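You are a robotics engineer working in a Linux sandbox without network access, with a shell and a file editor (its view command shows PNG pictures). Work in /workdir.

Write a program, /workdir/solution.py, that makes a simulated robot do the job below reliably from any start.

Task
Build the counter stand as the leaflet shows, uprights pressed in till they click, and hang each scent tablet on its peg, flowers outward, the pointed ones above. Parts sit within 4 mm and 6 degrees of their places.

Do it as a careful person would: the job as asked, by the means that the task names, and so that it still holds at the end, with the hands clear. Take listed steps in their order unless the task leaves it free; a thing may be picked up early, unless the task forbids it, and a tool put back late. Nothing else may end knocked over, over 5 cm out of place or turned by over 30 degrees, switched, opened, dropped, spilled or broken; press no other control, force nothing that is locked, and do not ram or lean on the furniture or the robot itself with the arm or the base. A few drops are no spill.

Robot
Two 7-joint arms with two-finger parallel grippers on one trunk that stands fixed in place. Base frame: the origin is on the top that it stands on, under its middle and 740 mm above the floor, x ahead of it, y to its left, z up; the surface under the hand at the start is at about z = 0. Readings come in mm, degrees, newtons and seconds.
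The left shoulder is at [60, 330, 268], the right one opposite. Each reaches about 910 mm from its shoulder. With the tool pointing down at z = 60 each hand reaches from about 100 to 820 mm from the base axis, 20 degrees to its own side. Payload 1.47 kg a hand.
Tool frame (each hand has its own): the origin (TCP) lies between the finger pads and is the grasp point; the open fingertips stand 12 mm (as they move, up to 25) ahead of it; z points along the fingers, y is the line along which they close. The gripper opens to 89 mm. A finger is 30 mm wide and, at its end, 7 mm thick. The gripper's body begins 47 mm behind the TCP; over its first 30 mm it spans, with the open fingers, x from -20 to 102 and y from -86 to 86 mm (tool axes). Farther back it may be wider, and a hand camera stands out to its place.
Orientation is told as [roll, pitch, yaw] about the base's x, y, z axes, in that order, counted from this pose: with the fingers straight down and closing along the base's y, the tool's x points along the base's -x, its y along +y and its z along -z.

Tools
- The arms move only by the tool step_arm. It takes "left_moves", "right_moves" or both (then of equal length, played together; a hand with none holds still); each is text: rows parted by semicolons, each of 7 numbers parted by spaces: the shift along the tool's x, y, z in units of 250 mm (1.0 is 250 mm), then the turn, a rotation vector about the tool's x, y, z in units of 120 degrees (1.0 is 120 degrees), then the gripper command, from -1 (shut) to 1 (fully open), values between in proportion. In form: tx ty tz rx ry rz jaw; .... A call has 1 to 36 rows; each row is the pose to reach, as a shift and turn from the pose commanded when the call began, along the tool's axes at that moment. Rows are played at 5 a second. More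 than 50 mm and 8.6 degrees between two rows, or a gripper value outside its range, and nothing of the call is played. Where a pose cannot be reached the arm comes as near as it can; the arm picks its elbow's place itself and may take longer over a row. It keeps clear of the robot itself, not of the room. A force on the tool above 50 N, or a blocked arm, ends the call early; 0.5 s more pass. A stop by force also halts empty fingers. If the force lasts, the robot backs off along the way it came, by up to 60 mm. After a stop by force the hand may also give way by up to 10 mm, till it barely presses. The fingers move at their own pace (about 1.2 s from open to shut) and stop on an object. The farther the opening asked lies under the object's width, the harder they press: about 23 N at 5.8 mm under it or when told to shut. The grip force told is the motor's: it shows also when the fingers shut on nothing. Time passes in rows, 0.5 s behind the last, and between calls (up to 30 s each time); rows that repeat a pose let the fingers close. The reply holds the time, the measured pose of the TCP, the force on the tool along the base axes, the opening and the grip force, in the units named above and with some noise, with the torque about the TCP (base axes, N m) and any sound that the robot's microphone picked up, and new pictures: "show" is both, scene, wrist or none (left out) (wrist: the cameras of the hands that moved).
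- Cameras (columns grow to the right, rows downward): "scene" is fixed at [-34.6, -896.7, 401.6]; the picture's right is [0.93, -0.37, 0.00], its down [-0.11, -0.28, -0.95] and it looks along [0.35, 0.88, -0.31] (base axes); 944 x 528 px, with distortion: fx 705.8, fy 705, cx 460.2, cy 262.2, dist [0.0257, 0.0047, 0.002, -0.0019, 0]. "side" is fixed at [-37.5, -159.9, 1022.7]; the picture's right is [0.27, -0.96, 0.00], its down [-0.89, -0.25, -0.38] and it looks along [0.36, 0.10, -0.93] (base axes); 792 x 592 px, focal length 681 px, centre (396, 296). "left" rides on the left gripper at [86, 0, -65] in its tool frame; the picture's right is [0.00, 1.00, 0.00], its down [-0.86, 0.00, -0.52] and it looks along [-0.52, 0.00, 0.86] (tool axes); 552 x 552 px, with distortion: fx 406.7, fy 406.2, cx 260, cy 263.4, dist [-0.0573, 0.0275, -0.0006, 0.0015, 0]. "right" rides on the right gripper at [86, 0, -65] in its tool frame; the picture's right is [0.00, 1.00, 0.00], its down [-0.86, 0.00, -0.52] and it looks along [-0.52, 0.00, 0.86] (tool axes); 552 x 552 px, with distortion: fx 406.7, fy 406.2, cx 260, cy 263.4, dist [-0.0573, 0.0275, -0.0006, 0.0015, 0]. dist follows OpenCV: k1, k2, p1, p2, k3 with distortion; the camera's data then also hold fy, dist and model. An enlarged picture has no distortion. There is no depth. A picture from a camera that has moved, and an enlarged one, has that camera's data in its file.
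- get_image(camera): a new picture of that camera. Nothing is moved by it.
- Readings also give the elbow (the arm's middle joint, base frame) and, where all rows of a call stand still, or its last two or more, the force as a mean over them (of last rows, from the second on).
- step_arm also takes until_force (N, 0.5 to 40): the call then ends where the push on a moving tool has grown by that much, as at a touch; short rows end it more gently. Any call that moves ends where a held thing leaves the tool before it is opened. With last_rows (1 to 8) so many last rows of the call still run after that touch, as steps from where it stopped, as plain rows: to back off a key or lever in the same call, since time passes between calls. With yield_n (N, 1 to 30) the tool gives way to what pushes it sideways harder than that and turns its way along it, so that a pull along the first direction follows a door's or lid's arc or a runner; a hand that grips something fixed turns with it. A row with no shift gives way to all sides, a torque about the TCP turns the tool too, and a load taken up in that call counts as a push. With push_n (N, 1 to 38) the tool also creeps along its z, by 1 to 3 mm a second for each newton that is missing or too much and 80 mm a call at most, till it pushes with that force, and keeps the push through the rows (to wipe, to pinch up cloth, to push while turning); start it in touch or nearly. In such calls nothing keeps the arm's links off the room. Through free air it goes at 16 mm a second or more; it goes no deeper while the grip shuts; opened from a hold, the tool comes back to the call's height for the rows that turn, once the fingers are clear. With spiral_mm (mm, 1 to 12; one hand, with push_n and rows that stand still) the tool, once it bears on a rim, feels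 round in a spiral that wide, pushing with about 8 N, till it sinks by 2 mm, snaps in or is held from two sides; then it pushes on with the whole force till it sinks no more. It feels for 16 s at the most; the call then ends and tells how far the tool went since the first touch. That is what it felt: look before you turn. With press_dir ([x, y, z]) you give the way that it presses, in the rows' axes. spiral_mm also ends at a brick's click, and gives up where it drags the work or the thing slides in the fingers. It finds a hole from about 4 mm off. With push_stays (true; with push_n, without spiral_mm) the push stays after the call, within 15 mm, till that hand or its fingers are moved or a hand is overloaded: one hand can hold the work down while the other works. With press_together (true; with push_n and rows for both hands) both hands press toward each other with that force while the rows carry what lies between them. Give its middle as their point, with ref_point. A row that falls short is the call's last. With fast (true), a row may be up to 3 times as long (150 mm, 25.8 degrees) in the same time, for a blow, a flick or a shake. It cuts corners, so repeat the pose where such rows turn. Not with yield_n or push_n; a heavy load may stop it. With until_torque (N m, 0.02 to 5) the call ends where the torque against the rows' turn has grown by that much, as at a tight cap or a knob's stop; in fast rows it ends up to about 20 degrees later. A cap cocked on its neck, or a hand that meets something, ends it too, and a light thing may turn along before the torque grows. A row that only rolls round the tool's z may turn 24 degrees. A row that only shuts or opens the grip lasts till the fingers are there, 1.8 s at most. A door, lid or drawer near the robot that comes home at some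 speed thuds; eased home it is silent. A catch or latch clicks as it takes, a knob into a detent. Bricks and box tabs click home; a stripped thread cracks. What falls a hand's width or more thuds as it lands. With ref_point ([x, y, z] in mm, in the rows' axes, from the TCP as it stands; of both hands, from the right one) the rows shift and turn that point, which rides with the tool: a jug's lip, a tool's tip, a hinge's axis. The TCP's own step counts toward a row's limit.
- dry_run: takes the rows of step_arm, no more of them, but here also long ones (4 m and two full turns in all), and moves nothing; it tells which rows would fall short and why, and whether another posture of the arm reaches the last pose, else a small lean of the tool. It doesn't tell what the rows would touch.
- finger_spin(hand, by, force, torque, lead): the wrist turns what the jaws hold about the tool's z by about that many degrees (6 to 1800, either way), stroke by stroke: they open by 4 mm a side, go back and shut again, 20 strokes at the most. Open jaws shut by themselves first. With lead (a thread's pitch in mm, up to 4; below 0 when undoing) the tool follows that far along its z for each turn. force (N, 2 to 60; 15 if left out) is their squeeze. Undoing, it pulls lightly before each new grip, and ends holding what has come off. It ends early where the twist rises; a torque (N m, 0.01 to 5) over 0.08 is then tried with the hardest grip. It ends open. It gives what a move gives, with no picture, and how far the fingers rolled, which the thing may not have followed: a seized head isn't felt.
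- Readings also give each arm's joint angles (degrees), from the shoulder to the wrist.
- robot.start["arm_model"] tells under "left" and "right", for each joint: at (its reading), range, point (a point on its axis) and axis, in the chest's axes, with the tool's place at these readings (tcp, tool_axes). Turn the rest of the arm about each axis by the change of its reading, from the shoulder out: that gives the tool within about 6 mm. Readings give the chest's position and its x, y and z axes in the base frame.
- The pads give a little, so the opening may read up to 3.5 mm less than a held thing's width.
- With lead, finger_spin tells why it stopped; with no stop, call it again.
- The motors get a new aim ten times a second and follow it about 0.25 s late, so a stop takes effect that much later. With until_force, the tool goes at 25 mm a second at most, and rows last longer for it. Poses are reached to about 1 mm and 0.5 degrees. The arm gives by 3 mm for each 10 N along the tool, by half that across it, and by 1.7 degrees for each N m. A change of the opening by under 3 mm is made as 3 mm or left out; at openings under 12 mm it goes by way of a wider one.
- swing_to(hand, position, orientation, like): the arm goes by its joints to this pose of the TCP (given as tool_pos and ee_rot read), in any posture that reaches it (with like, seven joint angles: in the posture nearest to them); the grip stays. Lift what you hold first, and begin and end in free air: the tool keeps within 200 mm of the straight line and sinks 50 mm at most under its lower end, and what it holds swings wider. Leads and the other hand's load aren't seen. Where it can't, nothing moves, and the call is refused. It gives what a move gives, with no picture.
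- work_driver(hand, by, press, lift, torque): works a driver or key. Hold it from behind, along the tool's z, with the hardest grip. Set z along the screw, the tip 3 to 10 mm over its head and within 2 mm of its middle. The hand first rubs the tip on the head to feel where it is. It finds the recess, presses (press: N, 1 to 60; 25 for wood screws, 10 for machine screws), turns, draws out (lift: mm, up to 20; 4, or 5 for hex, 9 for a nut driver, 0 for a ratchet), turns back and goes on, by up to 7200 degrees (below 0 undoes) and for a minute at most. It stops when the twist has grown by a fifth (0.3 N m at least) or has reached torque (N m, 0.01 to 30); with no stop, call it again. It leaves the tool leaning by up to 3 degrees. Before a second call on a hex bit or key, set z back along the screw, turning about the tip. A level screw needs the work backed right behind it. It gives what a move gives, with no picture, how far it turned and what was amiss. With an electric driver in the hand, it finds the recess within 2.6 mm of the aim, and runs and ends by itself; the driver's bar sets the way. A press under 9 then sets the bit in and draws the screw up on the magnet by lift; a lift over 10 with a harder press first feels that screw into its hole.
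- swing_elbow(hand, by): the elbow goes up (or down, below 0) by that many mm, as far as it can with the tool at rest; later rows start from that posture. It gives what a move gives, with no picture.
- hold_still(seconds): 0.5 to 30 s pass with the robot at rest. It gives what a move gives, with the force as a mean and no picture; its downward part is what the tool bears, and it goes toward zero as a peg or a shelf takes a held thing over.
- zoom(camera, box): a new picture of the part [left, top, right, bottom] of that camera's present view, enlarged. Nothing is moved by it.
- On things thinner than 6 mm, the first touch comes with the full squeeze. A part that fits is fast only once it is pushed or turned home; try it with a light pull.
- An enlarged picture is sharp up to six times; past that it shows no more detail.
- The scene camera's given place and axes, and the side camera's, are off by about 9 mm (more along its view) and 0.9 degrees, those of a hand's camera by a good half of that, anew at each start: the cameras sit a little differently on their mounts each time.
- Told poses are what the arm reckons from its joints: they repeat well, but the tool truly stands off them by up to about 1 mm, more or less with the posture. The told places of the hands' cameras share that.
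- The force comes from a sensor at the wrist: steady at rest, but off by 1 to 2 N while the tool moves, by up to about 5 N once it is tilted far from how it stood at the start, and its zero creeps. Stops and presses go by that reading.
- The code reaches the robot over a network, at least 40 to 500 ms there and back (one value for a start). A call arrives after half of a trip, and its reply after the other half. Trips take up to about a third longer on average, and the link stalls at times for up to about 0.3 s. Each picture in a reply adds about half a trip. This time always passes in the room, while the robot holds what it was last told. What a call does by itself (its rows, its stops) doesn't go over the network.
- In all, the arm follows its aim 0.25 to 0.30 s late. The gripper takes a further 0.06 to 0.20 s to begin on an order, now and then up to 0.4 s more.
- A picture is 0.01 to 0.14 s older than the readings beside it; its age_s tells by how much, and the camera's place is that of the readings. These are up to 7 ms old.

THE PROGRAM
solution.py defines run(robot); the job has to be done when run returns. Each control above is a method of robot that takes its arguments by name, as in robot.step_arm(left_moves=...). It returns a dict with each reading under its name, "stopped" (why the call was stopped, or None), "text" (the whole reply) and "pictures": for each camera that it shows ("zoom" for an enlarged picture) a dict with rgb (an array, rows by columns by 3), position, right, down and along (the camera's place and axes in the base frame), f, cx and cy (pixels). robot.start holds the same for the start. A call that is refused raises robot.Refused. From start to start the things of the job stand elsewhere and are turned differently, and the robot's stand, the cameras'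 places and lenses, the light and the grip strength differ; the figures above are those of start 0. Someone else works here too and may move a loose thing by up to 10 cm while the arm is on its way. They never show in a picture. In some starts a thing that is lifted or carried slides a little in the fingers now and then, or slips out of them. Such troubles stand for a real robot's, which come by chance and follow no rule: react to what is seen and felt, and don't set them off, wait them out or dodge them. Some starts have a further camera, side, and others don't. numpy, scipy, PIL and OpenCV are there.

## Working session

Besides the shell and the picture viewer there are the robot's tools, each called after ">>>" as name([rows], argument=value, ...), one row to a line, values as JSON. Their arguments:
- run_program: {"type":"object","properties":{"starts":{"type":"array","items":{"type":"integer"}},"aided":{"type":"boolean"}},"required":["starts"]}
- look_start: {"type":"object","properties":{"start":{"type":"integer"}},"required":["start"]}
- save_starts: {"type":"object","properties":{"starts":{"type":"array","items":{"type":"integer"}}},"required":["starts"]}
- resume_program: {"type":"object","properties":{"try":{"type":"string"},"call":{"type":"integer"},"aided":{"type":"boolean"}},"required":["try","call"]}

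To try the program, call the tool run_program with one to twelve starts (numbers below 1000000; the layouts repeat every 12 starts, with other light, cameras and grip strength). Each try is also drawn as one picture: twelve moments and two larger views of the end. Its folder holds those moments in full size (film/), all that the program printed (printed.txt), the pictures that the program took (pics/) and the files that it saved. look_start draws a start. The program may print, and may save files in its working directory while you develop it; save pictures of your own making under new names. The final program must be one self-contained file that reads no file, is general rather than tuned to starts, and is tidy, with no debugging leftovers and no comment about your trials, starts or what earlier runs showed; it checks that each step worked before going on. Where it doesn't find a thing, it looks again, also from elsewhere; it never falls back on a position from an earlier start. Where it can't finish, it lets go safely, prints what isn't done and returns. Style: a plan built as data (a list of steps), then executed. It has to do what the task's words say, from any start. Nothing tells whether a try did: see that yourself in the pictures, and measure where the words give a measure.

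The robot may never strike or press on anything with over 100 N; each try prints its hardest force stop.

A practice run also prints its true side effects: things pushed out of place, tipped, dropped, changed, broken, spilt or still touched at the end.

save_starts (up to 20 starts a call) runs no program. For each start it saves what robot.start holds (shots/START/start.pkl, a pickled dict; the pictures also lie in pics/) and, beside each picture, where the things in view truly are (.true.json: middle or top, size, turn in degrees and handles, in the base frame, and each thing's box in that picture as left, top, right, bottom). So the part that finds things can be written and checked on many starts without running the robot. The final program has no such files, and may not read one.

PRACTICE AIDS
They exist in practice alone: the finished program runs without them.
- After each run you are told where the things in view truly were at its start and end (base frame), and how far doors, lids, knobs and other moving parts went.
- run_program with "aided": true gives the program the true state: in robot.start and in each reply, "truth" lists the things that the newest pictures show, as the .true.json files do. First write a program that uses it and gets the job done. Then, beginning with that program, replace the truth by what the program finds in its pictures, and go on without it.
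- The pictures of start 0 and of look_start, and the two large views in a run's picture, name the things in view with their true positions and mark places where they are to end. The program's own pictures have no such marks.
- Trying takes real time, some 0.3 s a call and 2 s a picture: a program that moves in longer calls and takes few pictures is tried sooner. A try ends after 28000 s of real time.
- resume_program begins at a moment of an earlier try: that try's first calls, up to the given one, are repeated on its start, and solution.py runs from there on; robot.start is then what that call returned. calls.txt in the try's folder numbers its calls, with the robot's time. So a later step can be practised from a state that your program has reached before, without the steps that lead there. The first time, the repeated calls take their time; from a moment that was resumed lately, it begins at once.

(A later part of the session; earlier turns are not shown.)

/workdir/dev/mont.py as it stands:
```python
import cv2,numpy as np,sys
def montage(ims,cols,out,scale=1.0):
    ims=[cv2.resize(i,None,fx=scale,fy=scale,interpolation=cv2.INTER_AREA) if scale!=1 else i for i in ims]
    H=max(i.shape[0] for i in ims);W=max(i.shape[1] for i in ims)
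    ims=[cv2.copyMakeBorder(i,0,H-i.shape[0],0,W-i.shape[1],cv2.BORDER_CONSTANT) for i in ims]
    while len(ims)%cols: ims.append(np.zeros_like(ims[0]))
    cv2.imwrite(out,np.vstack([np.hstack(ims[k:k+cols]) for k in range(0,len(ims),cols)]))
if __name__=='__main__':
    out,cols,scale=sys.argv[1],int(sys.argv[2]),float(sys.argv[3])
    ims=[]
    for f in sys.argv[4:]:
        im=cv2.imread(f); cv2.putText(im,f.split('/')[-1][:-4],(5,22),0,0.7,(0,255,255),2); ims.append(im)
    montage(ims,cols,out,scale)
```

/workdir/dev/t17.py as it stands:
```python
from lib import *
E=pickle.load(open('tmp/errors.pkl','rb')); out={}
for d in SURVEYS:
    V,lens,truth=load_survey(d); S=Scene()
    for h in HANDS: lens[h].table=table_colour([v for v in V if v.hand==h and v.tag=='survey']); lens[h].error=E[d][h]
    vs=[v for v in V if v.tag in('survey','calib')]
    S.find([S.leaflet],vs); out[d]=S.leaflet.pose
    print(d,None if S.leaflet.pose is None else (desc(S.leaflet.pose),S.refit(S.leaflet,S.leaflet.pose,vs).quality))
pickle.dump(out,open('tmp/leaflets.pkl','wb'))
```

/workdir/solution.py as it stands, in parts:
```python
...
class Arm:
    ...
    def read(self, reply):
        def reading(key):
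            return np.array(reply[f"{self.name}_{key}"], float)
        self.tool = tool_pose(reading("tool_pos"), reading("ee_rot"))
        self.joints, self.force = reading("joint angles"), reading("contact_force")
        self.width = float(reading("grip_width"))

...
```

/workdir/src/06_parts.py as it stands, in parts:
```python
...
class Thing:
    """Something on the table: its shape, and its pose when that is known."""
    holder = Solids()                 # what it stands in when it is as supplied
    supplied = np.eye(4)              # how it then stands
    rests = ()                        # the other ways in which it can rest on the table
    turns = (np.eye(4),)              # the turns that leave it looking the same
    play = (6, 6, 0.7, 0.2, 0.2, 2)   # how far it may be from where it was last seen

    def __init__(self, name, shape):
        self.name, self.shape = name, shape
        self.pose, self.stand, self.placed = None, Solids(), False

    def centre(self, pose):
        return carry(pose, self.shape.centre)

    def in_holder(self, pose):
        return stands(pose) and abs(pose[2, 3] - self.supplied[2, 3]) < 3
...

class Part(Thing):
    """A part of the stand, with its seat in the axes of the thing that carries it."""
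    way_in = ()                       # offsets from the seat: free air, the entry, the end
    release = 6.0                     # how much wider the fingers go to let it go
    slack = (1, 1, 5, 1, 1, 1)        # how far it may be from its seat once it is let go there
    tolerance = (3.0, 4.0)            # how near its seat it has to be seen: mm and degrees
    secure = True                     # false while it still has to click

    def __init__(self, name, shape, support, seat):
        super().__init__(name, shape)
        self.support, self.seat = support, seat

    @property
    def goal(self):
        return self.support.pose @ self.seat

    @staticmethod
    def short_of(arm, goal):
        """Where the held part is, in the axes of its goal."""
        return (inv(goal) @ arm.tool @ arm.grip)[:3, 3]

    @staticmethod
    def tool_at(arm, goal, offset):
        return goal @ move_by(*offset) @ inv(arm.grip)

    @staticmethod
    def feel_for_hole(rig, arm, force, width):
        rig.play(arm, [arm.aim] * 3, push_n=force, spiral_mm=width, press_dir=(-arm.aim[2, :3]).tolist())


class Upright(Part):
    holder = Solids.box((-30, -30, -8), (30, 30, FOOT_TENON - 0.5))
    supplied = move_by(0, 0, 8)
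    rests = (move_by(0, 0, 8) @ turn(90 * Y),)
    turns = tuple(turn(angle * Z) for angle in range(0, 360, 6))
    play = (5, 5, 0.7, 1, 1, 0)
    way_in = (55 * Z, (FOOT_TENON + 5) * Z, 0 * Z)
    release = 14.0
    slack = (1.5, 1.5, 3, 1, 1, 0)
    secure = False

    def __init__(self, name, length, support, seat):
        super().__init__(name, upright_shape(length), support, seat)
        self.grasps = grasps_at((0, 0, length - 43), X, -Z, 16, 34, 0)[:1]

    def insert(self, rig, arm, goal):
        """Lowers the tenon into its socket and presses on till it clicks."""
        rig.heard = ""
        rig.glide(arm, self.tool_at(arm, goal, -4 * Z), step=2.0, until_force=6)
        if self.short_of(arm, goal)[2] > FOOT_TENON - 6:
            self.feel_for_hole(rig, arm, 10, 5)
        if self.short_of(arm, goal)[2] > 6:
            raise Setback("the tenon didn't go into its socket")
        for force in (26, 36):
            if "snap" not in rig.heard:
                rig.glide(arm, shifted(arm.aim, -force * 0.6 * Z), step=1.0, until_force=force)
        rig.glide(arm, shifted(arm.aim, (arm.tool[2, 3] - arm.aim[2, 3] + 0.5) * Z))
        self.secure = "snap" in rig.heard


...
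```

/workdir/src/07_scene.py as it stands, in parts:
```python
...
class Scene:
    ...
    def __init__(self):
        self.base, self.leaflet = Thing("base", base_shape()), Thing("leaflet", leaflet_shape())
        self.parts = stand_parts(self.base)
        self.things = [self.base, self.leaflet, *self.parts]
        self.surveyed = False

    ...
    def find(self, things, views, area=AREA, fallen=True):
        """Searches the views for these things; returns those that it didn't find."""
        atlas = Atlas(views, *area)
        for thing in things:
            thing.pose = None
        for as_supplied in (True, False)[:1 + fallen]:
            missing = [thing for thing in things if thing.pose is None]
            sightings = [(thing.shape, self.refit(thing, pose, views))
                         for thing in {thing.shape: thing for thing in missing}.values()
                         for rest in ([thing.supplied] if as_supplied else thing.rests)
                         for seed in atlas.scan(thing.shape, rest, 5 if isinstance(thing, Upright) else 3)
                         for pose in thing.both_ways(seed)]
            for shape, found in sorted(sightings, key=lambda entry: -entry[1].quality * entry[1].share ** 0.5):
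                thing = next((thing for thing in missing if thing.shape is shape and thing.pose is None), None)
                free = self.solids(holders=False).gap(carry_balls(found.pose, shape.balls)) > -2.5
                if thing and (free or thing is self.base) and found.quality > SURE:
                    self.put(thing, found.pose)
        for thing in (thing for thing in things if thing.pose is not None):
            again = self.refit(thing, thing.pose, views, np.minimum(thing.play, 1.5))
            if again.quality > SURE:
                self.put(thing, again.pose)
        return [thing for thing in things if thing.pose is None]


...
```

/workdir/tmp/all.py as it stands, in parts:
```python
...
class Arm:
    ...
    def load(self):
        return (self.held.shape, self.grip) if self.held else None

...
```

View /workdir/tmp/a.png

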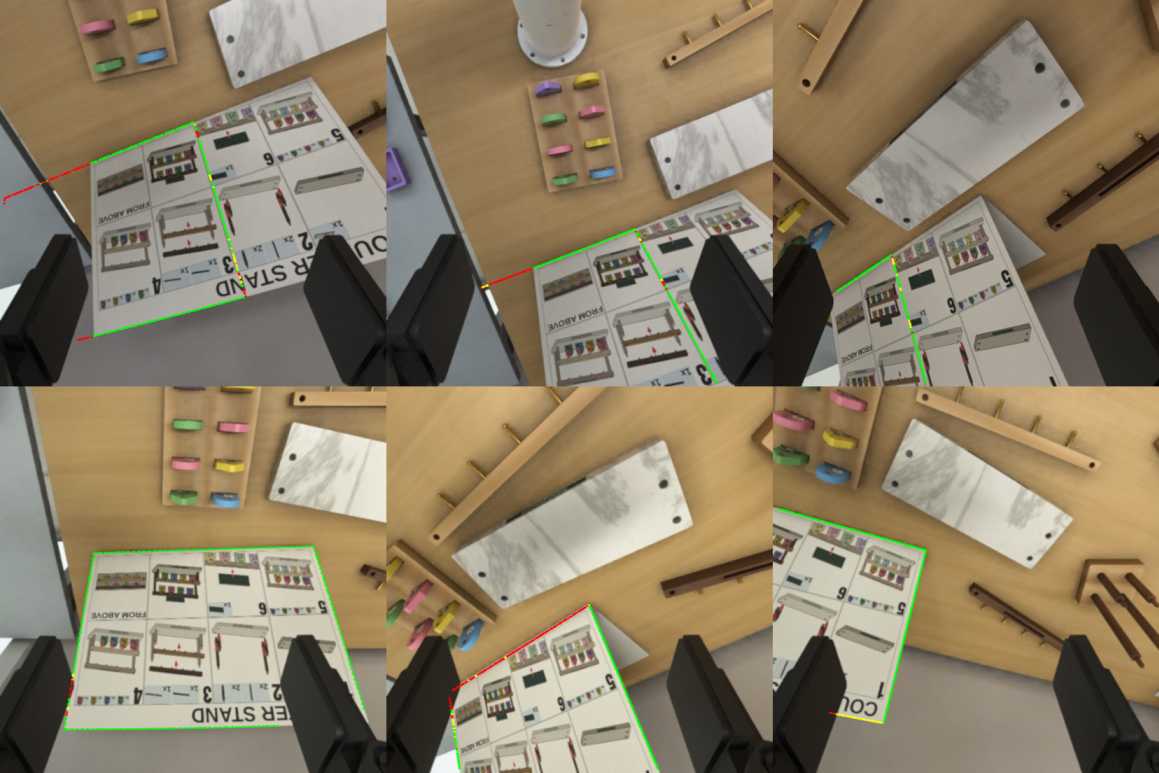

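```bash
cd /workdir; python3 - <<'EOF'
def sub(path, old, new, count=1):
    s=open(path).read(); assert old in s, (path, old[:60]); open(path,'w').write(s.replace(old,new,count))
sub('src/06_parts.py','''    play = (6, 6, 0.7, 0.2, 0.2, 2)   # how far it may be from where it was last seen
''','''    play = (6, 6, 0.7, 0.2, 0.2, 2)   # how far it may be from where it was last seen
    guesses = 3                       # how many places a search tries for it
''')
sub('src/06_parts.py','''class Part(Thing):''','''class Leaflet(Thing):
    play = (8, 8, 2, 1.5, 0.3, 2)
    guesses = 1


class Part(Thing):''')
sub('src/06_parts.py','''    play = (5, 5, 0.7, 1, 1, 0)
''','''    play = (5, 5, 0.7, 1, 1, 0)
    guesses = 5
''')
sub('src/07_scene.py','Thing("leaflet"','Leaflet("leaflet"')
sub('src/07_scene.py','5 if isinstance(thing, Upright) else 3','thing.guesses')
EOF
python3 dev/t17.py | cut -c1-100
cat > dev/hooks.py <<'EOF'


# ---- development only: logs every call
import pickle as _pickle, time as _time, traceback as _tb, builtins as _b
np.set_printoptions(suppress=True, precision=1, linewidth=220)
class _Spy:
    def __init__(s, robot):
        s._r = robot; s.start = robot.start; s.Refused = robot.Refused; s.log = []; s.last = robot.start; s.notes = []
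        s.log.append(('start', {}, s._slim(robot.start)))
    def _slim(s, r):
        r = dict(r); r['pictures'] = {k: dict(p, rgb=cv2.imencode('.png', np.asarray(p['rgb'], np.uint8))[1]) for k, p in r.get('pictures', {}).items() if k not in ('scene', 'side')}
        return r
    def __getattr__(s, name):
        def call(**kw):
            try: r = getattr(s._r, name)(**kw)
            except s.Refused as e:
                s.log.append((name, kw, str(e))); raise
            s.log.append((name, kw, s._slim(r))); s.last = {**s.last, **r}
            if name == 'swing_to':
                d = np.array(r[kw['hand'] + '_joint angles']) - kw['like']
                if np.abs(d).max() > 15: print('   swing off', np.array(kw['like']), d)
            return r
        return call
def print(*a): _b.print('[%d]' % (len(SPY.log) - 1), *[str(x)[:230] if 'Traceback' not in str(x) else x for x in a])
_run = run
def run(robot):
    global SPY
    SPY = _Spy(robot); t = _time.process_time()
    try: _run(SPY)
    except Exception: print(_tb.format_exc())
    print('robot time', SPY.last['time_s'], 'cpu', round(_time.process_time() - t))
    _pickle.dump(SPY.log, open('log.pkl', 'wb'))
EOF
cat > dev/build.sh <<'EOF'
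cd /workdir; cat src/*.py dev/hooks.py > solution.py; python3 -m py_compile solution.py && python3 -m pyflakes solution.py 2>/dev/null | head
EOF
sh dev/build.sh
```

```text
008_start15 ('[ 521.59 -326.19    0.2 ] yaw -87.16 tilt 0.22', 0.8924467268607335)
009_start12 ('[ 455.9  -298.44    0.89] yaw -87.75 tilt 0.84', 0.9581452251147676)
009_start13 ('[ 505.02 -158.95    1.28] yaw -89.14 tilt 0.14', 0.7970255250695065)
009_start14 ('[ 556.78 -292.75    0.33] yaw -94.03 tilt 0.11', 0.9842123265709679)
009_start16 ('[ 520.72 -298.47    1.28] yaw -87.87 tilt 0.61', 0.7723370995075711)
009_start17 ('[ 520.71 -258.45    0.66] yaw -90.68 tilt 0.03', 0.9968038751472881)
009_start18 ('[ 541.7  -312.37    1.91] yaw -90.43 tilt 0.39', 0.9997062350860764)
009_start19 ('[ 554.64 -282.76    2.62] yaw -86.42 tilt 0.20', 1.0)
009_start20 ('[ 551.71 -146.23    2.14] yaw -93.74 tilt 0.33', 0.9594124648187238)
009_start21 ('[ 524.75 -289.57    1.8 ] yaw -90.47 tilt 0.06', 0.984887260117647)
009_start22 ('[546.18 -92.69   2.56] yaw -84.09 tilt 0.20', 0.8406015808470098)
009_start23 ('[527.02 -90.34   1.66] yaw -91.79 tilt 0.09', 0.9877249312762512)
```

>>> run_program(starts=[3,8], aided=true)

```text
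start 3: the program ran to its end; ended at 602 s after 244 calls; force stops 0; side effects: none; picture: runs/010_start3/film.png
truly, at the start (base frame, mm): marble stand base middle [414.0, -17.0, 12.0], turned -96.0 degrees; plain peg rail middle [222.0, -10.0, 11.0], turned -120.0 degrees; arched scent tablet middle [345.0, -352.0, 37.0], turned -105.0 degrees; arched scent tablet middle [260.0, -258.0, 37.0], turned -105.0 degrees; arched scent tablet middle [414.0, -300.0, 37.0], turned -105.0 degrees; arched scent tablet middle [293.0, -338.0, 37.0], turned -105.0 degrees; slotted peg rail middle [559.0, 169.0, 11.0], turned 102.0 degrees; pointed scent tablet middle [242.0, -324.0, 37.0], turned -105.0 degrees; pointed scent tablet middle [396.0, -366.0, 37.0], turned -105.0 degrees; pointed scent tablet middle [311.0, -272.0, 37.0], turned -105.0 degrees; pointed scent tablet middle [363.0, -286.0, 37.0], turned -105.0 degrees; header sign middle [276.0, 276.0, 31.0], turned -87.0 degrees; short upright middle [378.0, 277.0, 65.0], turned -100.0 degrees; short upright middle [369.0, 222.0, 65.0], turned -100.0 degrees; tall upright middle [428.0, 269.0, 107.0], turned -100.0 degrees; tall upright middle [418.0, 214.0, 107.0], turned -100.0 degrees
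truly, at the end (base frame, mm): marble stand base middle [414.0, -17.0, 12.0], turned -96.0 degrees; plain peg rail middle [389.0, -14.0, 113.0], turned -96.0 degrees; arched scent tablet middle [239.0, -120.0, 31.0], turned -90.0 degrees; arched scent tablet middle [260.0, -258.0, 37.0], turned -105.0 degrees; arched scent tablet middle [414.0, -300.0, 37.0], turned -105.0 degrees; arched scent tablet middle [293.0, -338.0, 37.0], turned -105.0 degrees; slotted peg rail middle [443.0, -20.0, 197.0], turned -96.0 degrees; pointed scent tablet middle [242.0, -324.0, 37.0], turned -105.0 degrees; pointed scent tablet middle [396.0, -366.0, 37.0], turned -105.0 degrees; pointed scent tablet middle [311.0, -272.0, 37.0], turned -105.0 degrees; pointed scent tablet middle [363.0, -286.0, 37.0], turned -105.0 degrees; header sign middle [276.0, 276.0, 31.0], turned -87.0 degrees; short upright middle [388.0, -153.0, 65.0], turned 111.0 degrees; short upright middle [416.0, 122.0, 65.0], turned 128.0 degrees; tall upright middle [470.0, 116.0, 107.0], turned -128.0 degrees; tall upright middle [442.0, -158.0, 107.0], turned -132.0 degrees
[26] find the parts: no clear way was found for the arm
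[217] mount the pink arched tablet: a swing was refused: it found no way there; nothing moved
[219] mount the pink arched tablet: a swing was refused: it found no way there; nothing moved
[221] mount the pink arched tablet: a swing was refused: it found no way there; nothing moved
[223] mount the pink arched tablet: a swing was refused: it found no way there; nothing moved
[225] mount the pink arched tablet: a swing was refused: it found no way there; nothing moved
[227] mount the pink arched tablet: a swing was refused: it found no way there; nothing moved
[229] mount the pink arched tablet: a swing was refused: it found no way there; nothing moved
[231] mount the pink arched tablet: a swing was refused: it found no way there; nothing moved
[233] mount the pink arched tablet: a swing was refused: it found no way there; nothing moved
[244] Not done: mount the pink arched tablet; mount the yellow arched tablet; mount the blue arched tablet; mount the green arched tablet; mount the purple pointed tablet; mount the green pointed tablet; mount the pink pointed tablet; m
[244] robot time 601.5 cpu 72

start 8: the program ran to its end; ended at 221 s after 97 calls; force stops 0; side effects: stand post10 is still touched; picture: runs/010_start8/film.png
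truly, at the start (base frame, mm): marble stand base middle [360.0, 74.0, 12.0], turned -94.0 degrees; plain peg rail middle [167.0, 55.0, 11.0], turned 112.0 degrees; arched scent tablet middle [348.0, -266.0, 37.0], turned -107.0 degrees; arched scent tablet middle [265.0, -170.0, 37.0], turned -107.0 degrees; arched scent tablet middle [418.0, -216.0, 37.0], turned -107.0 degrees; arched scent tablet middle [296.0, -250.0, 37.0], turned -107.0 degrees; slotted peg rail middle [489.0, 63.0, 11.0], turned -88.0 degrees; pointed scent tablet middle [246.0, -235.0, 37.0], turned -107.0 degrees; pointed scent tablet middle [399.0, -281.0, 37.0], turned -107.0 degrees; pointed scent tablet middle [316.0, -185.0, 37.0], turned -107.0 degrees; pointed scent tablet middle [368.0, -201.0, 37.0], turned -107.0 degrees; header sign middle [364.0, 360.0, 31.0], turned -82.0 degrees; short upright middle [504.0, 341.0, 65.0], turned -68.0 degrees; short upright middle [525.0, 289.0, 65.0], turned -68.0 degrees; tall upright middle [550.0, 360.0, 107.0], turned -68.0 degrees; tall upright middle [571.0, 308.0, 107.0], turned -68.0 degrees
truly, at the end (base frame, mm): marble stand base middle [360.0, 74.0, 12.0], turned -94.0 degrees; plain peg rail middle [167.0, 55.0, 11.0], turned 112.0 degrees; arched scent tablet middle [348.0, -266.0, 37.0], turned -107.0 degrees; arched scent tablet middle [265.0, -170.0, 37.0], turned -107.0 degrees; arched scent tablet middle [418.0, -216.0, 37.0], turned -107.0 degrees; arched scent tablet middle [296.0, -250.0, 37.0], turned -107.0 degrees; slotted peg rail middle [489.0, 63.0, 11.0], turned -88.0 degrees; pointed scent tablet middle [246.0, -235.0, 37.0], turned -107.0 degrees; pointed scent tablet middle [399.0, -281.0, 37.0],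 turned -107.0 degrees; pointed scent tablet middle [316.0, -185.0, 37.0], turned -107.0 degrees; pointed scent tablet middle [368.0, -201.0, 37.0], turned -107.0 degrees; header sign middle [364.0, 360.0, 31.0], turned -82.0 degrees; short upright middle [504.0, 341.0, 65.0], turned -68.0 degrees; short upright middle [525.0, 289.0, 65.0], turned -68.0 degrees; tall upright middle [599.0, 407.0, 379.0], turned -72.0 degrees; tall upright middle [571.0, 308.0, 107.0], turned -68.0 degrees
[63] mount the left tall upright: a swing was refused: it found no way there; nothing moved
[65] mount the left tall upright: a swing was refused: it found no way there; nothing moved
[67] mount the left tall upright: a swing was refused: it found no way there; nothing moved
[69] mount the left tall upright: a swing was refused: it found no way there; nothing moved
[71] mount the left tall upright: a swing was refused: it found no way there; nothing moved
[73] mount the left tall upright: a swing was refused: it found no way there; nothing moved
[75] mount the left tall upright: a swing was refused: it found no way there; nothing moved
[77] mount the left tall upright: a swing was refused: it found no way there; nothing moved
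[79] mount the left tall upright: a swing was refused: it found no way there; nothing moved
[81] take the hands away: a swing was refused: it found no way there; nothing moved
[83] take the hands away: a swing was refused: it found no way there; nothing moved
[85] take the hands away: a swing was refused: it found no way there; nothing moved
[87] take the hands away: a swing was refused: it found no way there; nothing moved
[89] take the hands away: a swing was refused: it found no way there; nothing moved
[91] take the hands away: a swing was refused: it found no way there; nothing moved
[93] take the hands away: a swing was refused: it found no way there; nothing moved
[95] take the hands away: a swing was refused: it found no way there; nothing moved
[97] take the hands away: a swing was refused: it found no way there; nothing moved
[97] Not done: mount the left tall upright; mount the right tall upright; mount the left short upright; mount the right short upright; mount the plain rail; mount the slotted rail; mount the pink arched tablet; mount the yellow arched 
[97] robot time 220.6 cpu 52
```

```bash
cd /workdir; cat > dev/calls.py <<'EOF'
from lib import *
def show(L,a,b):
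    for i in range(a,min(b+1,len(L))):
        n,kw,r=L[i]
        h=kw.get('hand') or ('left' if 'left_moves' in kw else 'right')
        opt={k:v for k,v in kw.items() if k not in('hand','left_moves','right_moves','position','orientation','like','press_dir')}
        s='%d %s %s %s'%(i,n[:5],h[0],opt or '')
        if n=='swing_to': s+=' to %s %s like %s'%tuple(np.round(kw[k]).astype(int) for k in('position','orientation','like'))
        else: rows=kw[h+'_moves'].split(';'); s+=' %d rows to %s'%(len(rows),(np.array(rows[-1].split(),float)*(250,250,250,120,120,120,1)).round(1))
        if isinstance(r,str): print(s,'REFUSED',r[:150]); continue
        s+=' -> %s %s w%.1f F%s'%(np.array(r[h+'_tool_pos']),np.round(r[h+'_ee_rot']).astype(int),r[h+'_grip_width'],np.round(r[h+'_contact_force']).astype(int))
        if n=='swing_to': s+=' q%s'%np.round(r[h+'_joint angles']).astype(int)
        print(s,r.get('heard') or '',(r['stopped'] or '')[:90])
if __name__=='__main__':
    L=pickle.load(open(glob.glob(f'/workdir/runs/{sys.argv[1]}*/log.pkl')[0],'rb'))
    for a in sys.argv[2:]: show(L,*map(int,a.split('-')))
EOF
python3 dev/calls.py 010_start8 52-64; python3 dev/calls.py 010_start3 20-28 196-218
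```

```text
52 step_ l  2 rows to [ 0.   0.   0.   0.   0.   0.  -0.2] -> [190.2 660.2 400.1] [0 0 0] w34.5 F[0 0 0]  
53 swing r  to [ 190 -660  400] [   0    0 -140] like [ -9 -33 -40 109 -21  97 -87] -> [ 188.7 -660.5  400. ] [   0    0 -140] w88.7 F[0 0 0] q[ -9 -33 -40 110 -21  96 -86]  
54 swing l  to [393 567 309] [-16  11   5] like [ 29   4 -71 100  10  96 143] -> [393.1 567.  309. ] [-16  11   5] w34.5 F[0 0 0] q[ 27   4 -69 100  10  96 143]  
55 swing l  to [550 360 351] [0 0 6] like [  68   41 -102   91   40   97  153] -> [549.3 360.5 350.4] [0 0 6] w34.5 F[0 0 0] q[  68   40 -102   92   40   96  154]  
56 step_ l {'show': 'wrist'} 1 rows to [ 0.   0.   0.   0.   0.   0.  -0.2] -> [549.4 359.7 351.1] [0 0 6] w34.5 F[0 0 0]  
57 step_ l {'until_force': 8.0} 19 rows to [  1.1   0.2 110.    0.1  -0.4   0.1  -0.2] -> [549.5 359.4 240.7] [ 0 -1  6] w34.5 F[0 0 0]  
58 step_ l {'show': 'wrist'} 1 rows to [ 0.   0.   0.   0.   0.   0.  -0.2] -> [549.6 359.3 240.7] [ 0 -1  6] w34.5 F[0 0 0]  
59 step_ l {'until_force': 8.0} 14 rows to [-0.3  0.7 78.1  0.2 -0.1  0.1 -0.2] -> [550.3 360.4 163.1] [ 0 -1  6] w34.5 F[0 0 0]  
60 step_ l  2 rows to [ 0.  0.  0.  0.  0.  0. -1.] -> [550.3 360.3 163.1] [ 0 -1  6] w15.9 F[0 0 0]  
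61 step_ l {'until_force': 25} 25 rows to [  -0.9    0.1 -145.     0.     0.     0.    -1. ] -> [549.  361.5 308.3] [ 0 -1  6] w15.9 F[0 0 0]  
62 swing l  to [578 428 427] [-25 -20  10] like [  63   18 -100   92   48   87  148] -> [578.  428.  426.9] [-25 -20  10] w15.9 F[0 0 0] q[  63   18 -101   92   49   87  147]  
63 swing l  to [411 207 328] [  0   0 -22] like [-43 -34  47 120  24  86 154] REFUSED it found no way there; nothing moved
64 step_ l  6 rows to [ 0.  0.  0.  0.  0.  0. -1.] -> [578.6 428.  427. ] [-25 -20  10] w15.9 F[0 0 0]  
20 swing l  to [333 -83 294] [ 0 -5 40] like [ 59   4   0 102  -5  75 -80] -> [333.2 -83.1 294.1] [ 0 -5 40] w88.7 F[0 0 0] q[ 66   4  -8 102  -4  76 -80]  
21 step_ l {'show': 'wrist'} 1 rows to [0. 0. 0. 0. 0. 0. 1.] -> [332.8 -82.8 294.2] [ 0 -5 40] w88.7 F[0 0 0]  
22 swing l  to [ 376 -150  160] [  0 -12  50] like [ 61  27   0  92 -12  66 -64] -> [ 376.3 -149.5  160.4] [  0 -12  50] w88.7 F[0 0 0] q[ 60  27   1  92 -13  66 -63]  
23 step_ l {'show': 'wrist'} 1 rows to [0. 0. 0. 0. 0. 0. 1.] -> [ 376.3 -149.8  160.4] [  0 -12  50] w88.7 F[0 0 0]  
24 swing l  to [257  31 164] [  -7    4 -108] like [ 53 -11   3 138   2  60 127] -> [257.7  31.2 163.8] [  -7    4 -108] w88.7 F[0 0 0] q[ 50 -11   6 138   2  60 127]  
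25 swing l  to [397 114 160] [  0 -12 -50] like [ 31 -15   0 148   7  36 156] -> [397.2 114.2 160.7] [  0 -12 -50] w88.7 F[0 0 0] q[ 30 -15   2 148   7  36 156]  
26 step_ l {'show': 'wrist'} 1 rows to [0. 0. 0. 0. 0. 0. 1.] -> [397.1 114.1 160. ] [  0 -12 -50] w88.7 F[0 0 0]  
27 swing l  to [299  48 217] [ -11    9 -105] like [ 46  -7   4 125  -1  76 126] -> [299.   47.1 216.5] [ -10    9 -105] w88.7 F[0 0 0] q[ 46  -7   4 125  -1  76 127]  
28 swing l  to [320 375 445] [  0  25 -15] like [ -2 -16   0  97  -8 124 160] -> [319.5 374.8 444.4] [  0  25 -14] w88.7 F[0 0 0] q[ -3 -17   0  97  -8 123 160]  
196 step_ l {'until_force': 8.0} 19 rows to [  0.9   0.5 109.8   0.2  -0.3  -0.4  -1. ] -> [455.3 -20.7 268.6] [  0   0 -96] w18.1 F[ 0  0 -2]  
197 step_ l {'until_force': 8.0} 6 rows to [ 0.1  0.1 30.   0.   0.   0.  -1. ] -> [455.2 -20.7 238.8] [  0   0 -96] w18.1 F[ 0  0 -1]  
198 step_ l {'show': 'wrist'} 1 rows to [ 0.  0.  0.  0.  0.  0. -1.] -> [455.3 -20.7 239.1] [  0   0 -96] w18.1 F[ 0  0 -2]  
199 step_ l {'until_force': 8.0} 1 rows to [ 0.9  0.3  0.6  0.1 -0.2  0.2 -1. ] -> [455.6 -19.5 238.6] [  0   0 -96] w18.1 F[ 0  0 -2]  
200 step_ l {'until_force': 10, 'yield_n': 2} 14 rows to [ 0.1  0.1 28.   0.   0.   0.  -1. ] -> [456.3 -20.  215.1] [  0   0 -96] w18.1 F[-1  0  5]  
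201 step_ l  2 rows to [ 0.   0.   0.   0.   0.   0.  -0.2] -> [456.3 -19.9 215. ] [  0   0 -96] w34.4 F[-1  0 -1]  
202 step_ l  15 rows to [   0.    -0.  -138.    -0.     0.     0.    -0.2] -> [456.6 -18.6 347.8] [  0   0 -96] w34.4 F[ 0  0 -1]  
203 step_ l {'show': 'wrist'} 1 rows to [ 0.   0.   0.   0.   0.   0.  -0.2] -> [456.7 -18.7 348.2] [  0   0 -96] w34.4 F[ 0  0 -1]  
204 step_ r  2 rows to [0.  0.  0.  0.  0.  0.  0.2] -> [ 190.1 -659.6  399.9] [   0    0 -140] w52.8 F[0 0 0]  
205 swing l  to [488 422 398] [  3   3 -47] like [  3  -7 -12  97  -5  89 124] -> [488.1 422.4 398.4] [  3   3 -47] w34.4 F[-1  0 -1] q[  2  -7 -11  97  -5  89 124]  
206 swing l  to [190 660 400] [0 0 0] like [-34 -25 -25 110 -11  93 123] -> [191.6 659.1 399.5] [0 0 0] w34.4 F[-1  0 -1] q[-35 -25 -24 110 -10  93 122]  
207 swing r  to [ 257 -742  537] [  48  -29 -150] like [-25 -36 -19 118 -51  58 -74] -> [ 257.8 -741.4  536.5] [  48  -29 -150] w52.8 F[-1  2 -2] q[-25 -36 -19 118 -51  58 -74]  
208 swing r  to [ 416 -622  616] [  87  -54 -146] like [-41 -38   2 127 -81  19 -62] -> [ 416.7 -621.4  616. ] [  87  -54 -146] w52.8 F[-2  1 -2] q[-40 -38   2 127 -81  20 -62]  
209 swing r  to [ 499 -437  431] [ 24 -69 -49] like [ -58  -40   24  136 -110  -20  -50] -> [ 499.2 -437.3  430.8] [ 24 -69 -49] w52.8 F[-1 -1  0] q[ -58  -40   24  136 -111  -20  -49]  
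210 swing r  to [ 322 -346  206] [  0 -15 -15] like [ -74  -43   45  145 -140  -59  -37] -> [ 321.9 -345.8  206.2] [  0 -15 -15] w52.8 F[0 0 0] q[ -76  -44   46  145 -139  -60  -39]  
211 step_ r {'show': 'wrist'} 1 rows to [0.  0.  0.  0.  0.  0.  0.2] -> [ 322.  -346.   206.4] [  0 -15 -15] w52.8 F[0 0 0]  
212 step_ r {'until_force': 8.0} 19 rows to [ 27.7   0.8 107.3  -0.   -0.8   0.1   0.2] -> [ 322.6 -345.3   95.6] [  0 -15 -15] w52.8 F[0 0 0]  
213 step_ r {'show': 'wrist'} 1 rows to [0.  0.  0.  0.  0.  0.  0.2] -> [ 322.7 -345.4   95.8] [  0 -15 -15] w52.8 F[0 0 0]  
214 step_ r {'until_force': 8.0} 10 rows to [-0.3  0.  51.5  0.   0.3  0.3  0.2] -> [ 336.  -349.3   46.5] [  0 -15 -16] w52.8 F[0 0 0]  
215 step_ r  2 rows to [ 0.  0.  0.  0.  0.  0. -1.] -> [ 336.2 -349.3   46.7] [  0 -15 -16] w41.6 F[-1  0  4]  
216 step_ r {'until_force': 25} 25 rows to [ -36.4    0.1 -140.4    0.     0.     0.    -1. ] -> [ 334.7 -348.7  190.9] [  0 -15 -16] w41.6 F[ 0 -1  0]  
217 swing r  to [ 518 -119  403] [ 16 -68  -6] like [-20 -30  30 135 -93 -10 -68] REFUSED it found no way there; nothing moved
218 step_ r  6 rows to [ 0.  0.  0.  0.  0.  0. -1.] -> [ 334.8 -348.7  190.9] [  0 -15 -16] w41.6 F[ 0 -1  0]  
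```

```bash
cd /workdir; cat > dev/times.py <<'EOF'
import pickle,sys,glob,collections
L=pickle.load(open(glob.glob(f'/workdir/runs/{sys.argv[1]}*/log.pkl')[0],'rb')); T=collections.Counter(); N=collections.Counter(); t=0; o=''
for i,(n,kw,r) in enumerate(L):
    if isinstance(r,str): continue
    k=n+str(sorted((a,b) for a,b in kw.items() if a in('until_force','show','spiral_mm'))); d=r['time_s']-t; t=r['time_s']; T[k]+=d; N[k]+=1
    if len(sys.argv)>2 and int(sys.argv[2])<=i<int(sys.argv[3]): o+='%d %s %.1f; '%(i,k.replace('step_arm','').replace('until_force','uf'),d)
for k in T: print(k,N[k],round(T[k]))
print(o)
EOF
python3 dev/times.py 010_start3 160 204; head -5 runs/010_start3/calls.txt; ls -la --time-style=full-iso runs/010_start3 runs/010_start8 | cut -c24-; python3 - <<'EOF'
import pickle
L=pickle.load(open('/workdir/runs/010_start3/log.pkl','rb')); print(L[0][2]['arm_model']['left']['range'])
print([i for i,(n,k,r) in enumerate(L) if n=='swing_to' and 'time_s' in r and r['time_s']>0][:0], L[75][2]['text'][:900])
EOF
```

```text
start[] 1 0
step_arm[('until_force', 8.0)] 35 127
swing_to[] 73 206
step_arm[('show', 'wrist')] 65 54
step_arm[] 41 110
step_arm[('until_force', 25)] 7 45
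step_arm[('until_force', 6)] 4 9
step_arm[('spiral_mm', 5)] 3 26
step_arm[('until_force', 26)] 4 15
step_arm[('until_force', 10)] 2 7
step_arm[('until_force', 2.5)] 1 3
160 [('spiral_mm', 5)] 3.4; 161 [('uf', 26)] 3.8; 162 [] 0.8; 163 [] 2.3; 164 [] 4.4; 165 [('show', 'wrist')] 0.8; 166 [] 1.8; 167 swing_to[] 1.9; 168 [('show', 'wrist')] 0.8; 169 [('uf', 8.0)] 5.3; 170 [('show', 'wrist')] 0.8; 171 [('uf', 8.0)] 2.2; 172 [] 1.6; 173 [('uf', 25)] 6.4; 174 swing_to[] 2.3; 175 [('show', 'wrist')] 0.8; 176 [('uf', 8.0)] 5.4; 177 [('uf', 8.0)] 1.9; 178 [('show', 'wrist')] 0.8; 179 [('uf', 8.0)] 1.1; 180 [('uf', 10)] 3.4; 181 [] 1.8; 182 [] 3.8; 183 [('show', 'wrist')] 0.8; 184 [] 1.6; 185 swing_to[] 2.2; 186 swing_to[] 3.2; 187 [('show', 'wrist')] 0.8; 188 [('uf', 8.0)] 5.3; 189 [('show', 'wrist')] 0.8; 190 [('uf', 8.0)] 2.1; 191 [] 1.8; 192 [('uf', 25)] 6.4; 193 swing_to[] 1.1; 194 swing_to[] 4.4; 195 [('show', 'wrist')] 0.8; 196 [('uf', 8.0)] 5.3; 197 [('uf', 8.0)] 1.9; 198 [('show', 'wrist')] 0.9; 199 [('uf', 8.0)] 1.1; 200 [('uf', 10)] 3.4; 201 [] 1.8; 202 [] 3.6; 203 [('show', 'wrist')] 0.8; 
1 4.4 s step_arm
2 8.8 s step_arm
3 11.3 s swing_to
4 13.7 s swing_to
5 15.3 s swing_to


nt     4096 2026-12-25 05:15:29.293225371 +0000 .
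nt     4096 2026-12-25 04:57:25.181179645 +0000 ..
nt     4783 1970-01-01 00:00:00.000000000 +0000 calls.txt
nt     4096 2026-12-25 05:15:29.269225370 +0000 film
nt  1402519 1970-01-01 00:00:00.000000000 +0000 film.png
nt 31886812 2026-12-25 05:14:44.033223462 +0000 log.pkl
nt     4096 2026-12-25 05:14:35.891184212 +0000 pics
nt     1169 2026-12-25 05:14:44.018301835 +0000 printed.txt
nt    94211 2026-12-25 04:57:25.185174994 +0000 solution.py



nt     4096 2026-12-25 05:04:29.453197540 +0000 .
nt     4096 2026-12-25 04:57:25.181179645 +0000 ..
nt     1526 1970-01-01 00:00:00.000000000 +0000 calls.txt
nt     4096 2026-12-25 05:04:29.441197539 +0000 film
nt  1313062 1970-01-01 00:00:00.000000000 +0000 film.png
nt 10348760 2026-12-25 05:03:51.557195941 +0000 log.pkl
nt     4096 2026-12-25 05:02:02.961033394 +0000 pics
nt     1849 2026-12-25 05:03:51.551008584 +0000 printed.txt
nt    94211 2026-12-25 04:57:24.923478057 +0000 solution.py
[[-175.0, 175.0], [-116.0, 118.0], [-175.0, 175.0], [-3.0, 181.0], [-175.0, 175.0], [-95.0, 178.0], [-175.0, 175.0]]
[] time_s: 168.4
left_tool_pos: [190.8, 658.4, 399.8]
left_ee_rot: [0.1, -0.2, -0.2]
left_contact_force: [0.0, -0.3, -0.7]
left_mean force: [-0.07, -0.22, -0.67]
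left_moment: [0.03, -0.01, -0.01]
left_grip_width: 88.7
left_finger_force: 0.1
left_joint angles: [-35.8, -25.2, -23.8, 110.5, -9.8, 92.6, 121.9]
left_elbow: [-18.1, 300.1, 553.9]
right_tool_pos: [250.6, -288.4, 279.2]
right_ee_rot: [0.1, 9.9, -50.0]
right_contact_force: [-0.3, 0.1, -0.3]
right_mean force: [-0.23, 0.16, -0.28]
right_moment: [-0.01, -0.04, 0.0]
right_grip_width: 88.7
right_finger_force: 0.0
right_joint angles: [33.8, -58.6, -19.9, 148.9, -7.3, 90.9, -106.4]
right_elbow: [-115.7, -470.0, 463.0]
right joints allow a turn about the tool's z of: [360.0, -150.0]
chest position: [-0.0, -0.0, 268.1]
chest axes: [[1.0, 0.0, 0.0], [0.0, 1.0, 0.0], [0.0, 0.0, 1.0]]
```

View /workdir/runs/010_start3/film.png

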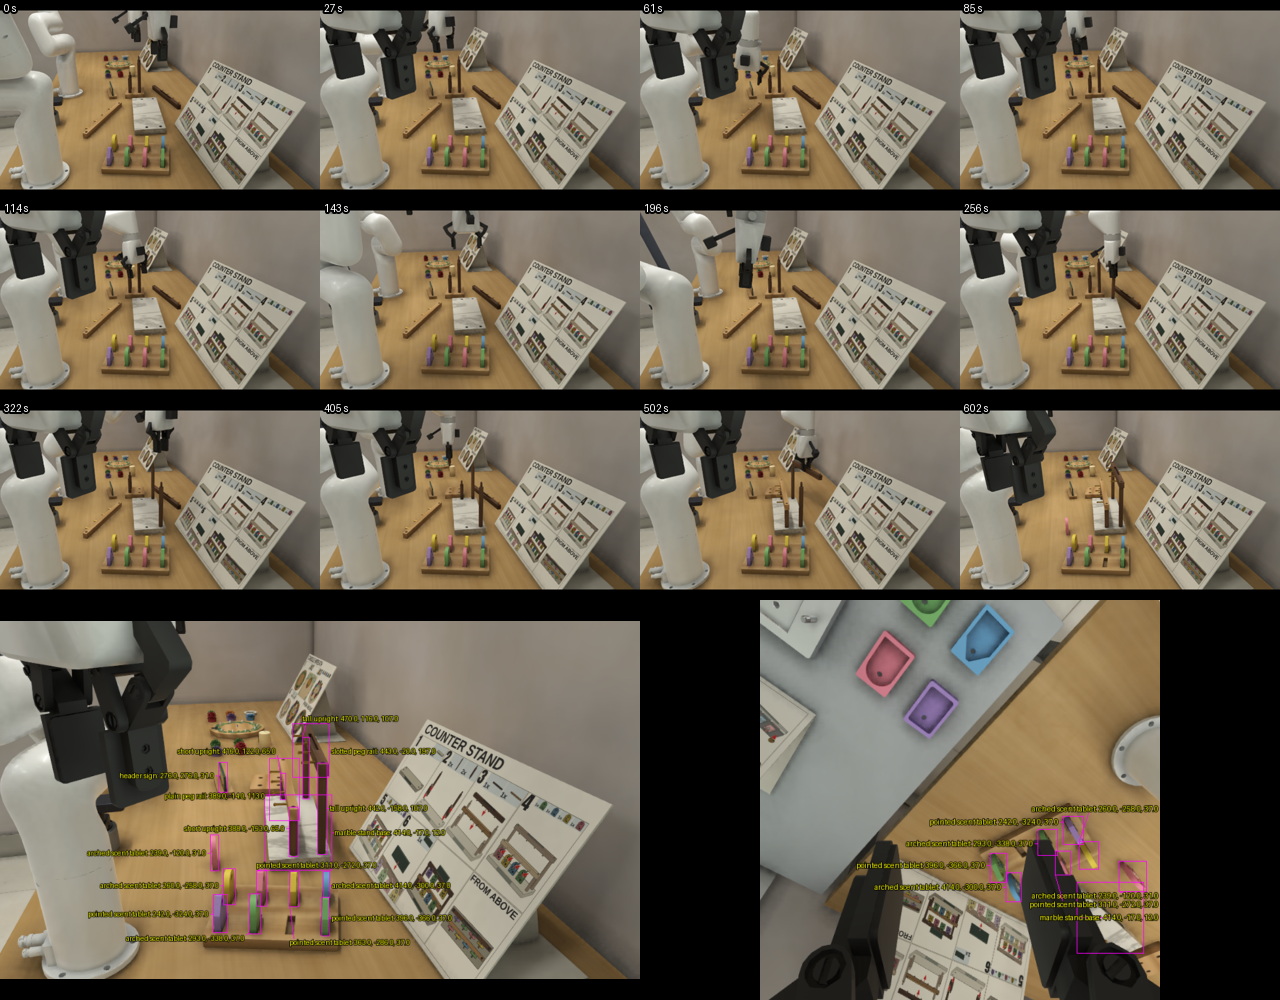

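```bash
cd /workdir; python3 dev/calls.py 010_start3 76-165 | grep -v swing | grep -B3 -A4 "until_force': 6}" | cut -c1-210; python3 dev/calls.py 010_start3 178-182 | cut -c1-200; python3 - <<'EOF'
import pickle
L=pickle.load(open('/workdir/runs/010_start3/log.pkl','rb'))
for i,(n,k,r) in enumerate(L):
    if 'spiral_mm' in k: print(i,[l for l in r['text'].split('\n') if not l.startswith(('left_','right_','chest','time'))])
print([ (k,) for k in L[160][2].keys()])
EOF
```

```text
91 step_ l {'until_force': 8.0} 6 rows to [ 0.2 -0.  34.   0.   0.   0.  -1. ] -> [469.2 116.3 182.7] [  0   0 -30] w16.0 F[ 0  0 -1]  
92 step_ l {'show': 'wrist'} 1 rows to [ 0.  0.  0.  0.  0.  0. -1.] -> [469.3 116.4 183. ] [  0   0 -30] w16.0 F[ 0  0 -1]  
93 step_ l {'until_force': 8.0} 1 rows to [ 2.2 -0.6 -0.9 -0.  -1.5 -0.2 -1. ] -> [466.7 116.7 183.8] [  0  -2 -30] w16.0 F[ 0  0 -1]  
94 step_ l {'until_force': 6} 13 rows to [ 0.8 -0.1 25.   0.   0.   0.  -1. ] -> [467.5 116.2 177.3] [  0  -2 -30] w16.0 F[ 0  0 -1]  stopped in row 6 (left hand): the force on the tool changed by as much as wa
95 step_ l {'push_n': 10, 'spiral_mm': 5} 3 rows to [ 0.  0.  0.  0.  0.  0. -1.] -> [473.4 115.  161.8] [  0  -2 -30] w15.6 F[-1  0  6]  
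96 step_ l {'until_force': 26} 16 rows to [ 0.5 -0.1 15.6  0.   0.   0.  -1. ] -> [472.9 114.6 159.4] [  0  -3 -30] w15.6 F[-3  2  1] snap stopped in row 16 (left hand): the force on the tool changed by as much
97 step_ l  1 rows to [-0.   0.  -0.5  0.   0.   0.  -1. ] -> [472.9 114.7 159.4] [  0  -3 -30] w15.6 F[-1  0 -1]  
98 step_ l  2 rows to [ 0.   0.   0.   0.   0.   0.  -0.3] -> [472.1 115.6 160. ] [  0  -2 -30] w29.6 F[0 0 0]  
--
114 step_ l {'until_force': 8.0} 6 rows to [ 0.5  0.1 34.   0.   0.   0.  -1. ] -> [ 442.  -159.7  184.5] [  0  -1 -54] w15.6 F[0 0 0]  
115 step_ l {'show': 'wrist'} 1 rows to [ 0.  0.  0.  0.  0.  0. -1.] -> [ 441.9 -159.7  184.9] [  0  -1 -54] w15.6 F[ 0  0 -1]  
116 step_ l {'until_force': 8.0} 1 rows to [ 1.4  0.3 -0.6 -0.2 -0.4 -0.1 -1. ] -> [ 441.1 -157.8  185.2] [  0  -1 -54] w15.6 F[0 0 0]  
117 step_ l {'until_force': 6} 13 rows to [ 0.6  0.1 25.   0.   0.   0.  -1. ] -> [ 441.5 -158.6  165.7] [  0  -1 -54] w15.6 F[0 0 0]  stopped in row 13 (left hand): the force on the tool changed by as much as 
118 step_ l {'until_force': 26} 16 rows to [ 0.4  0.  15.6  0.   0.   0.  -1. ] -> [ 442.6 -159.6  164.7] [  0  -2 -54] w15.6 F[-1  5 20] snap 
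119 step_ l  1 rows to [-0.   0.  -0.5  0.   0.   0.  -1. ] -> [ 442.6 -159.6  164.7] [  0  -2 -54] w15.6 F[ 0  5 20]  
120 step_ l  2 rows to [ 0.   0.   0.   0.   0.   0.  -0.3] -> [ 442.5 -159.4  164.7] [  0  -2 -54] w29.6 F[0 0 0]  
121 step_ l  19 rows to [  -0.     0.  -188.     0.     0.     0.    -0.3] -> [ 438.6 -154.6  338.6] [  0  -1 -54] w29.6 F[ 0  0 -1]  
--
135 step_ l {'until_force': 8.0} 6 rows to [ 0.8 -0.  34.   0.   0.   0.  -1. ] -> [417.4 121.5  99.2] [   0   -1 -162] w16.0 F[ 0  0 -1]  
136 step_ l {'show': 'wrist'} 1 rows to [ 0.  0.  0.  0.  0.  0. -1.] -> [417.5 121.4  99.7] [   0   -1 -162] w16.0 F[ 0  0 -1]  
137 step_ l {'until_force': 8.0} 1 rows to [-0.5  0.4  0.4 -0.1 -0.3 -0.1 -1. ] -> [417.5 121.4  99.6] [   0   -1 -162] w16.0 F[ 0  0 -1]  
138 step_ l {'until_force': 6} 13 rows to [ 0.7 -0.  25.   0.   0.   0.  -1. ] -> [417.5 121.1  92.5] [   0   -2 -162] w16.0 F[0 0 0]  stopped in row 7 (left hand): the force on the tool changed by as much as w
139 step_ l {'push_n': 10, 'spiral_mm': 5} 3 rows to [ 0.  0.  0.  0.  0.  0. -1.] -> [415.7 121.9  79.4] [   1   -1 -162] w16.0 F[0 0 1]  stopped in row 3 (left hand): it sank and bears again, or is held from 
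140 step_ l {'until_force': 26} 16 rows to [ 0.4 -0.2 15.6  0.   0.   0.  -1. ] -> [416.8 121.8  75.6] [   1   -1 -162] w16.0 F[ 2 -1 -1] snap stopped in row 16 (left hand): the force on the tool changed by as 
141 step_ l  1 rows to [-0.   0.  -0.6  0.   0.   0.  -1. ] -> [416.5 121.6  75.6] [   1   -1 -162] w16.0 F[ 3  0 -1]  
142 step_ l  2 rows to [ 0.   0.   0.   0.   0.   0.  -0.3] -> [414.9 121.8  76. ] [   1   -1 -162] w29.6 F[0 0 0]  
--
156 step_ l {'until_force': 8.0} 6 rows to [ 0.4  0.1 34.   0.   0.   0.  -1. ] -> [ 389.2 -153.4   99.1] [   0   -1 -162] w16.0 F[ 0  0 -1]  
157 step_ l {'show': 'wrist'} 1 rows to [ 0.  0.  0.  0.  0.  0. -1.] -> [ 389.1 -153.3   98.9] [   0   -1 -162] w16.0 F[ 0  0 -1]  
158 step_ l {'until_force': 8.0} 1 rows to [ 1.8  0.3 -1.4  0.3 -0.4 -0.3 -1. ] -> [ 391.  -153.2   99.8] [   0   -1 -162] w16.0 F[ 0  0 -1]  
159 step_ l {'until_force': 6} 13 rows to [ 0.5  0.1 25.   0.   0.   0.  -1. ] -> [ 390.7 -153.    92. ] [   0   -1 -162] w16.0 F[-1  0  0]  stopped in row 7 (left hand): the force on the tool changed by as muc
160 step_ l {'push_n': 10, 'spiral_mm': 5} 3 rows to [ 0.  0.  0.  0.  0.  0. -1.] -> [ 390.3 -152.4   78.9] [   1   -2 -162] w16.0 F[0 0 1]  stopped in row 3 (left hand): it sank and bears again, or is held fr
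161 step_ l {'until_force': 26} 16 rows to [ 0.4 -0.2 15.6  0.   0.   0.  -1. ] -> [ 390.2 -152.8   75.8] [   0   -1 -162] w16.0 F[-8 10 22] snap 
162 step_ l  1 rows to [-0.   0.  -0.5  0.   0.   0.  -1. ] -> [ 390.2 -152.8   75.8] [   0   -1 -162] w16.0 F[-8 10 22]  
163 step_ l  2 rows to [ 0.   0.   0.   0.   0.   0.  -0.3] -> [ 389.5 -152.9   75.9] [   0   -1 -162] w29.6 F[ 0  0 -1]  
178 step_ l {'show': 'wrist'} 1 rows to [ 0.  0.  0.  0.  0.  0. -1.] -> [402.6 -17.3 153.5] [  0   0 -96] w18.1 F[ 0  0 -1]  
179 step_ l {'until_force': 8.0} 1 rows to [ 1.9 -0.6 -0.9  0.  -0.3  0.1 -1. ] -> [402.1 -14.4 153.9] [  0   0 -96] w18.1 F[ 0  0 -1]  
180 step_ l {'until_force': 10, 'yield_n': 2} 14 rows to [-0.2  0.  28.   0.   0.   0.  -1. ] -> [402.9 -15.5 130.2] [  0   0 -96] w18.1 F[-2  2  5]  
181 step_ l  2 rows to [ 0.   0.   0.   0.   0.   0.  -0.2] -> [402.8 -15.4 130.2] [  0   0 -96] w34.4 F[ 0  0 -1]  
182 step_ l  15 rows to [   0.     0.  -138.     0.    -0.     0.    -0.2] -> [402.3 -15.1 264.7] [  0   0 -96] w34.4 F[ 0  0 -1]  
95 ["left joints allow a turn about the tool's z of: [40.0, -350.0]", 'the left tool went since the first touch: [5.6, -1.2, -1.3]']
139 ["left joints allow a turn about the tool's z of: [220.0, -130.0]", 'the left tool went since the first touch: [-1.7, 0.8, -13.1]', 'stopped in row 3 (left hand): it sank and bears again, or is held from two sides; the commanded pose is now the measured one']
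160 ["left joints allow a turn about the tool's z of: [280.0, -130.0]", 'the left tool went since the first touch: [-0.5, 1.2, -13.1]', 'stopped in row 3 (left hand): it sank and bears again, or is held from two sides; the commanded pose is now the measured one']
[('stopped',), ('text',), ('time_s',), ('left_tool_pos',), ('left_ee_rot',), ('left_contact_force',), ('left_mean force',), ('left_moment',), ('left_grip_width',), ('left_finger_force',), ('left_joint angles',), ('left_elbow',), ('right_tool_pos',), ('right_ee_rot',), ('right_contact_force',), ('right_mean force',), ('right_moment',), ('right_grip_width',), ('right_finger_force',), ('right_joint angles',), ('right_elbow',), ("left joints allow a turn about the tool's z of",), ('the left tool went since the first touch',), ('chest position',), ('chest axes',), ('stopped in row 3 (left hand)',), ('truth',), ('pictures',)]
```

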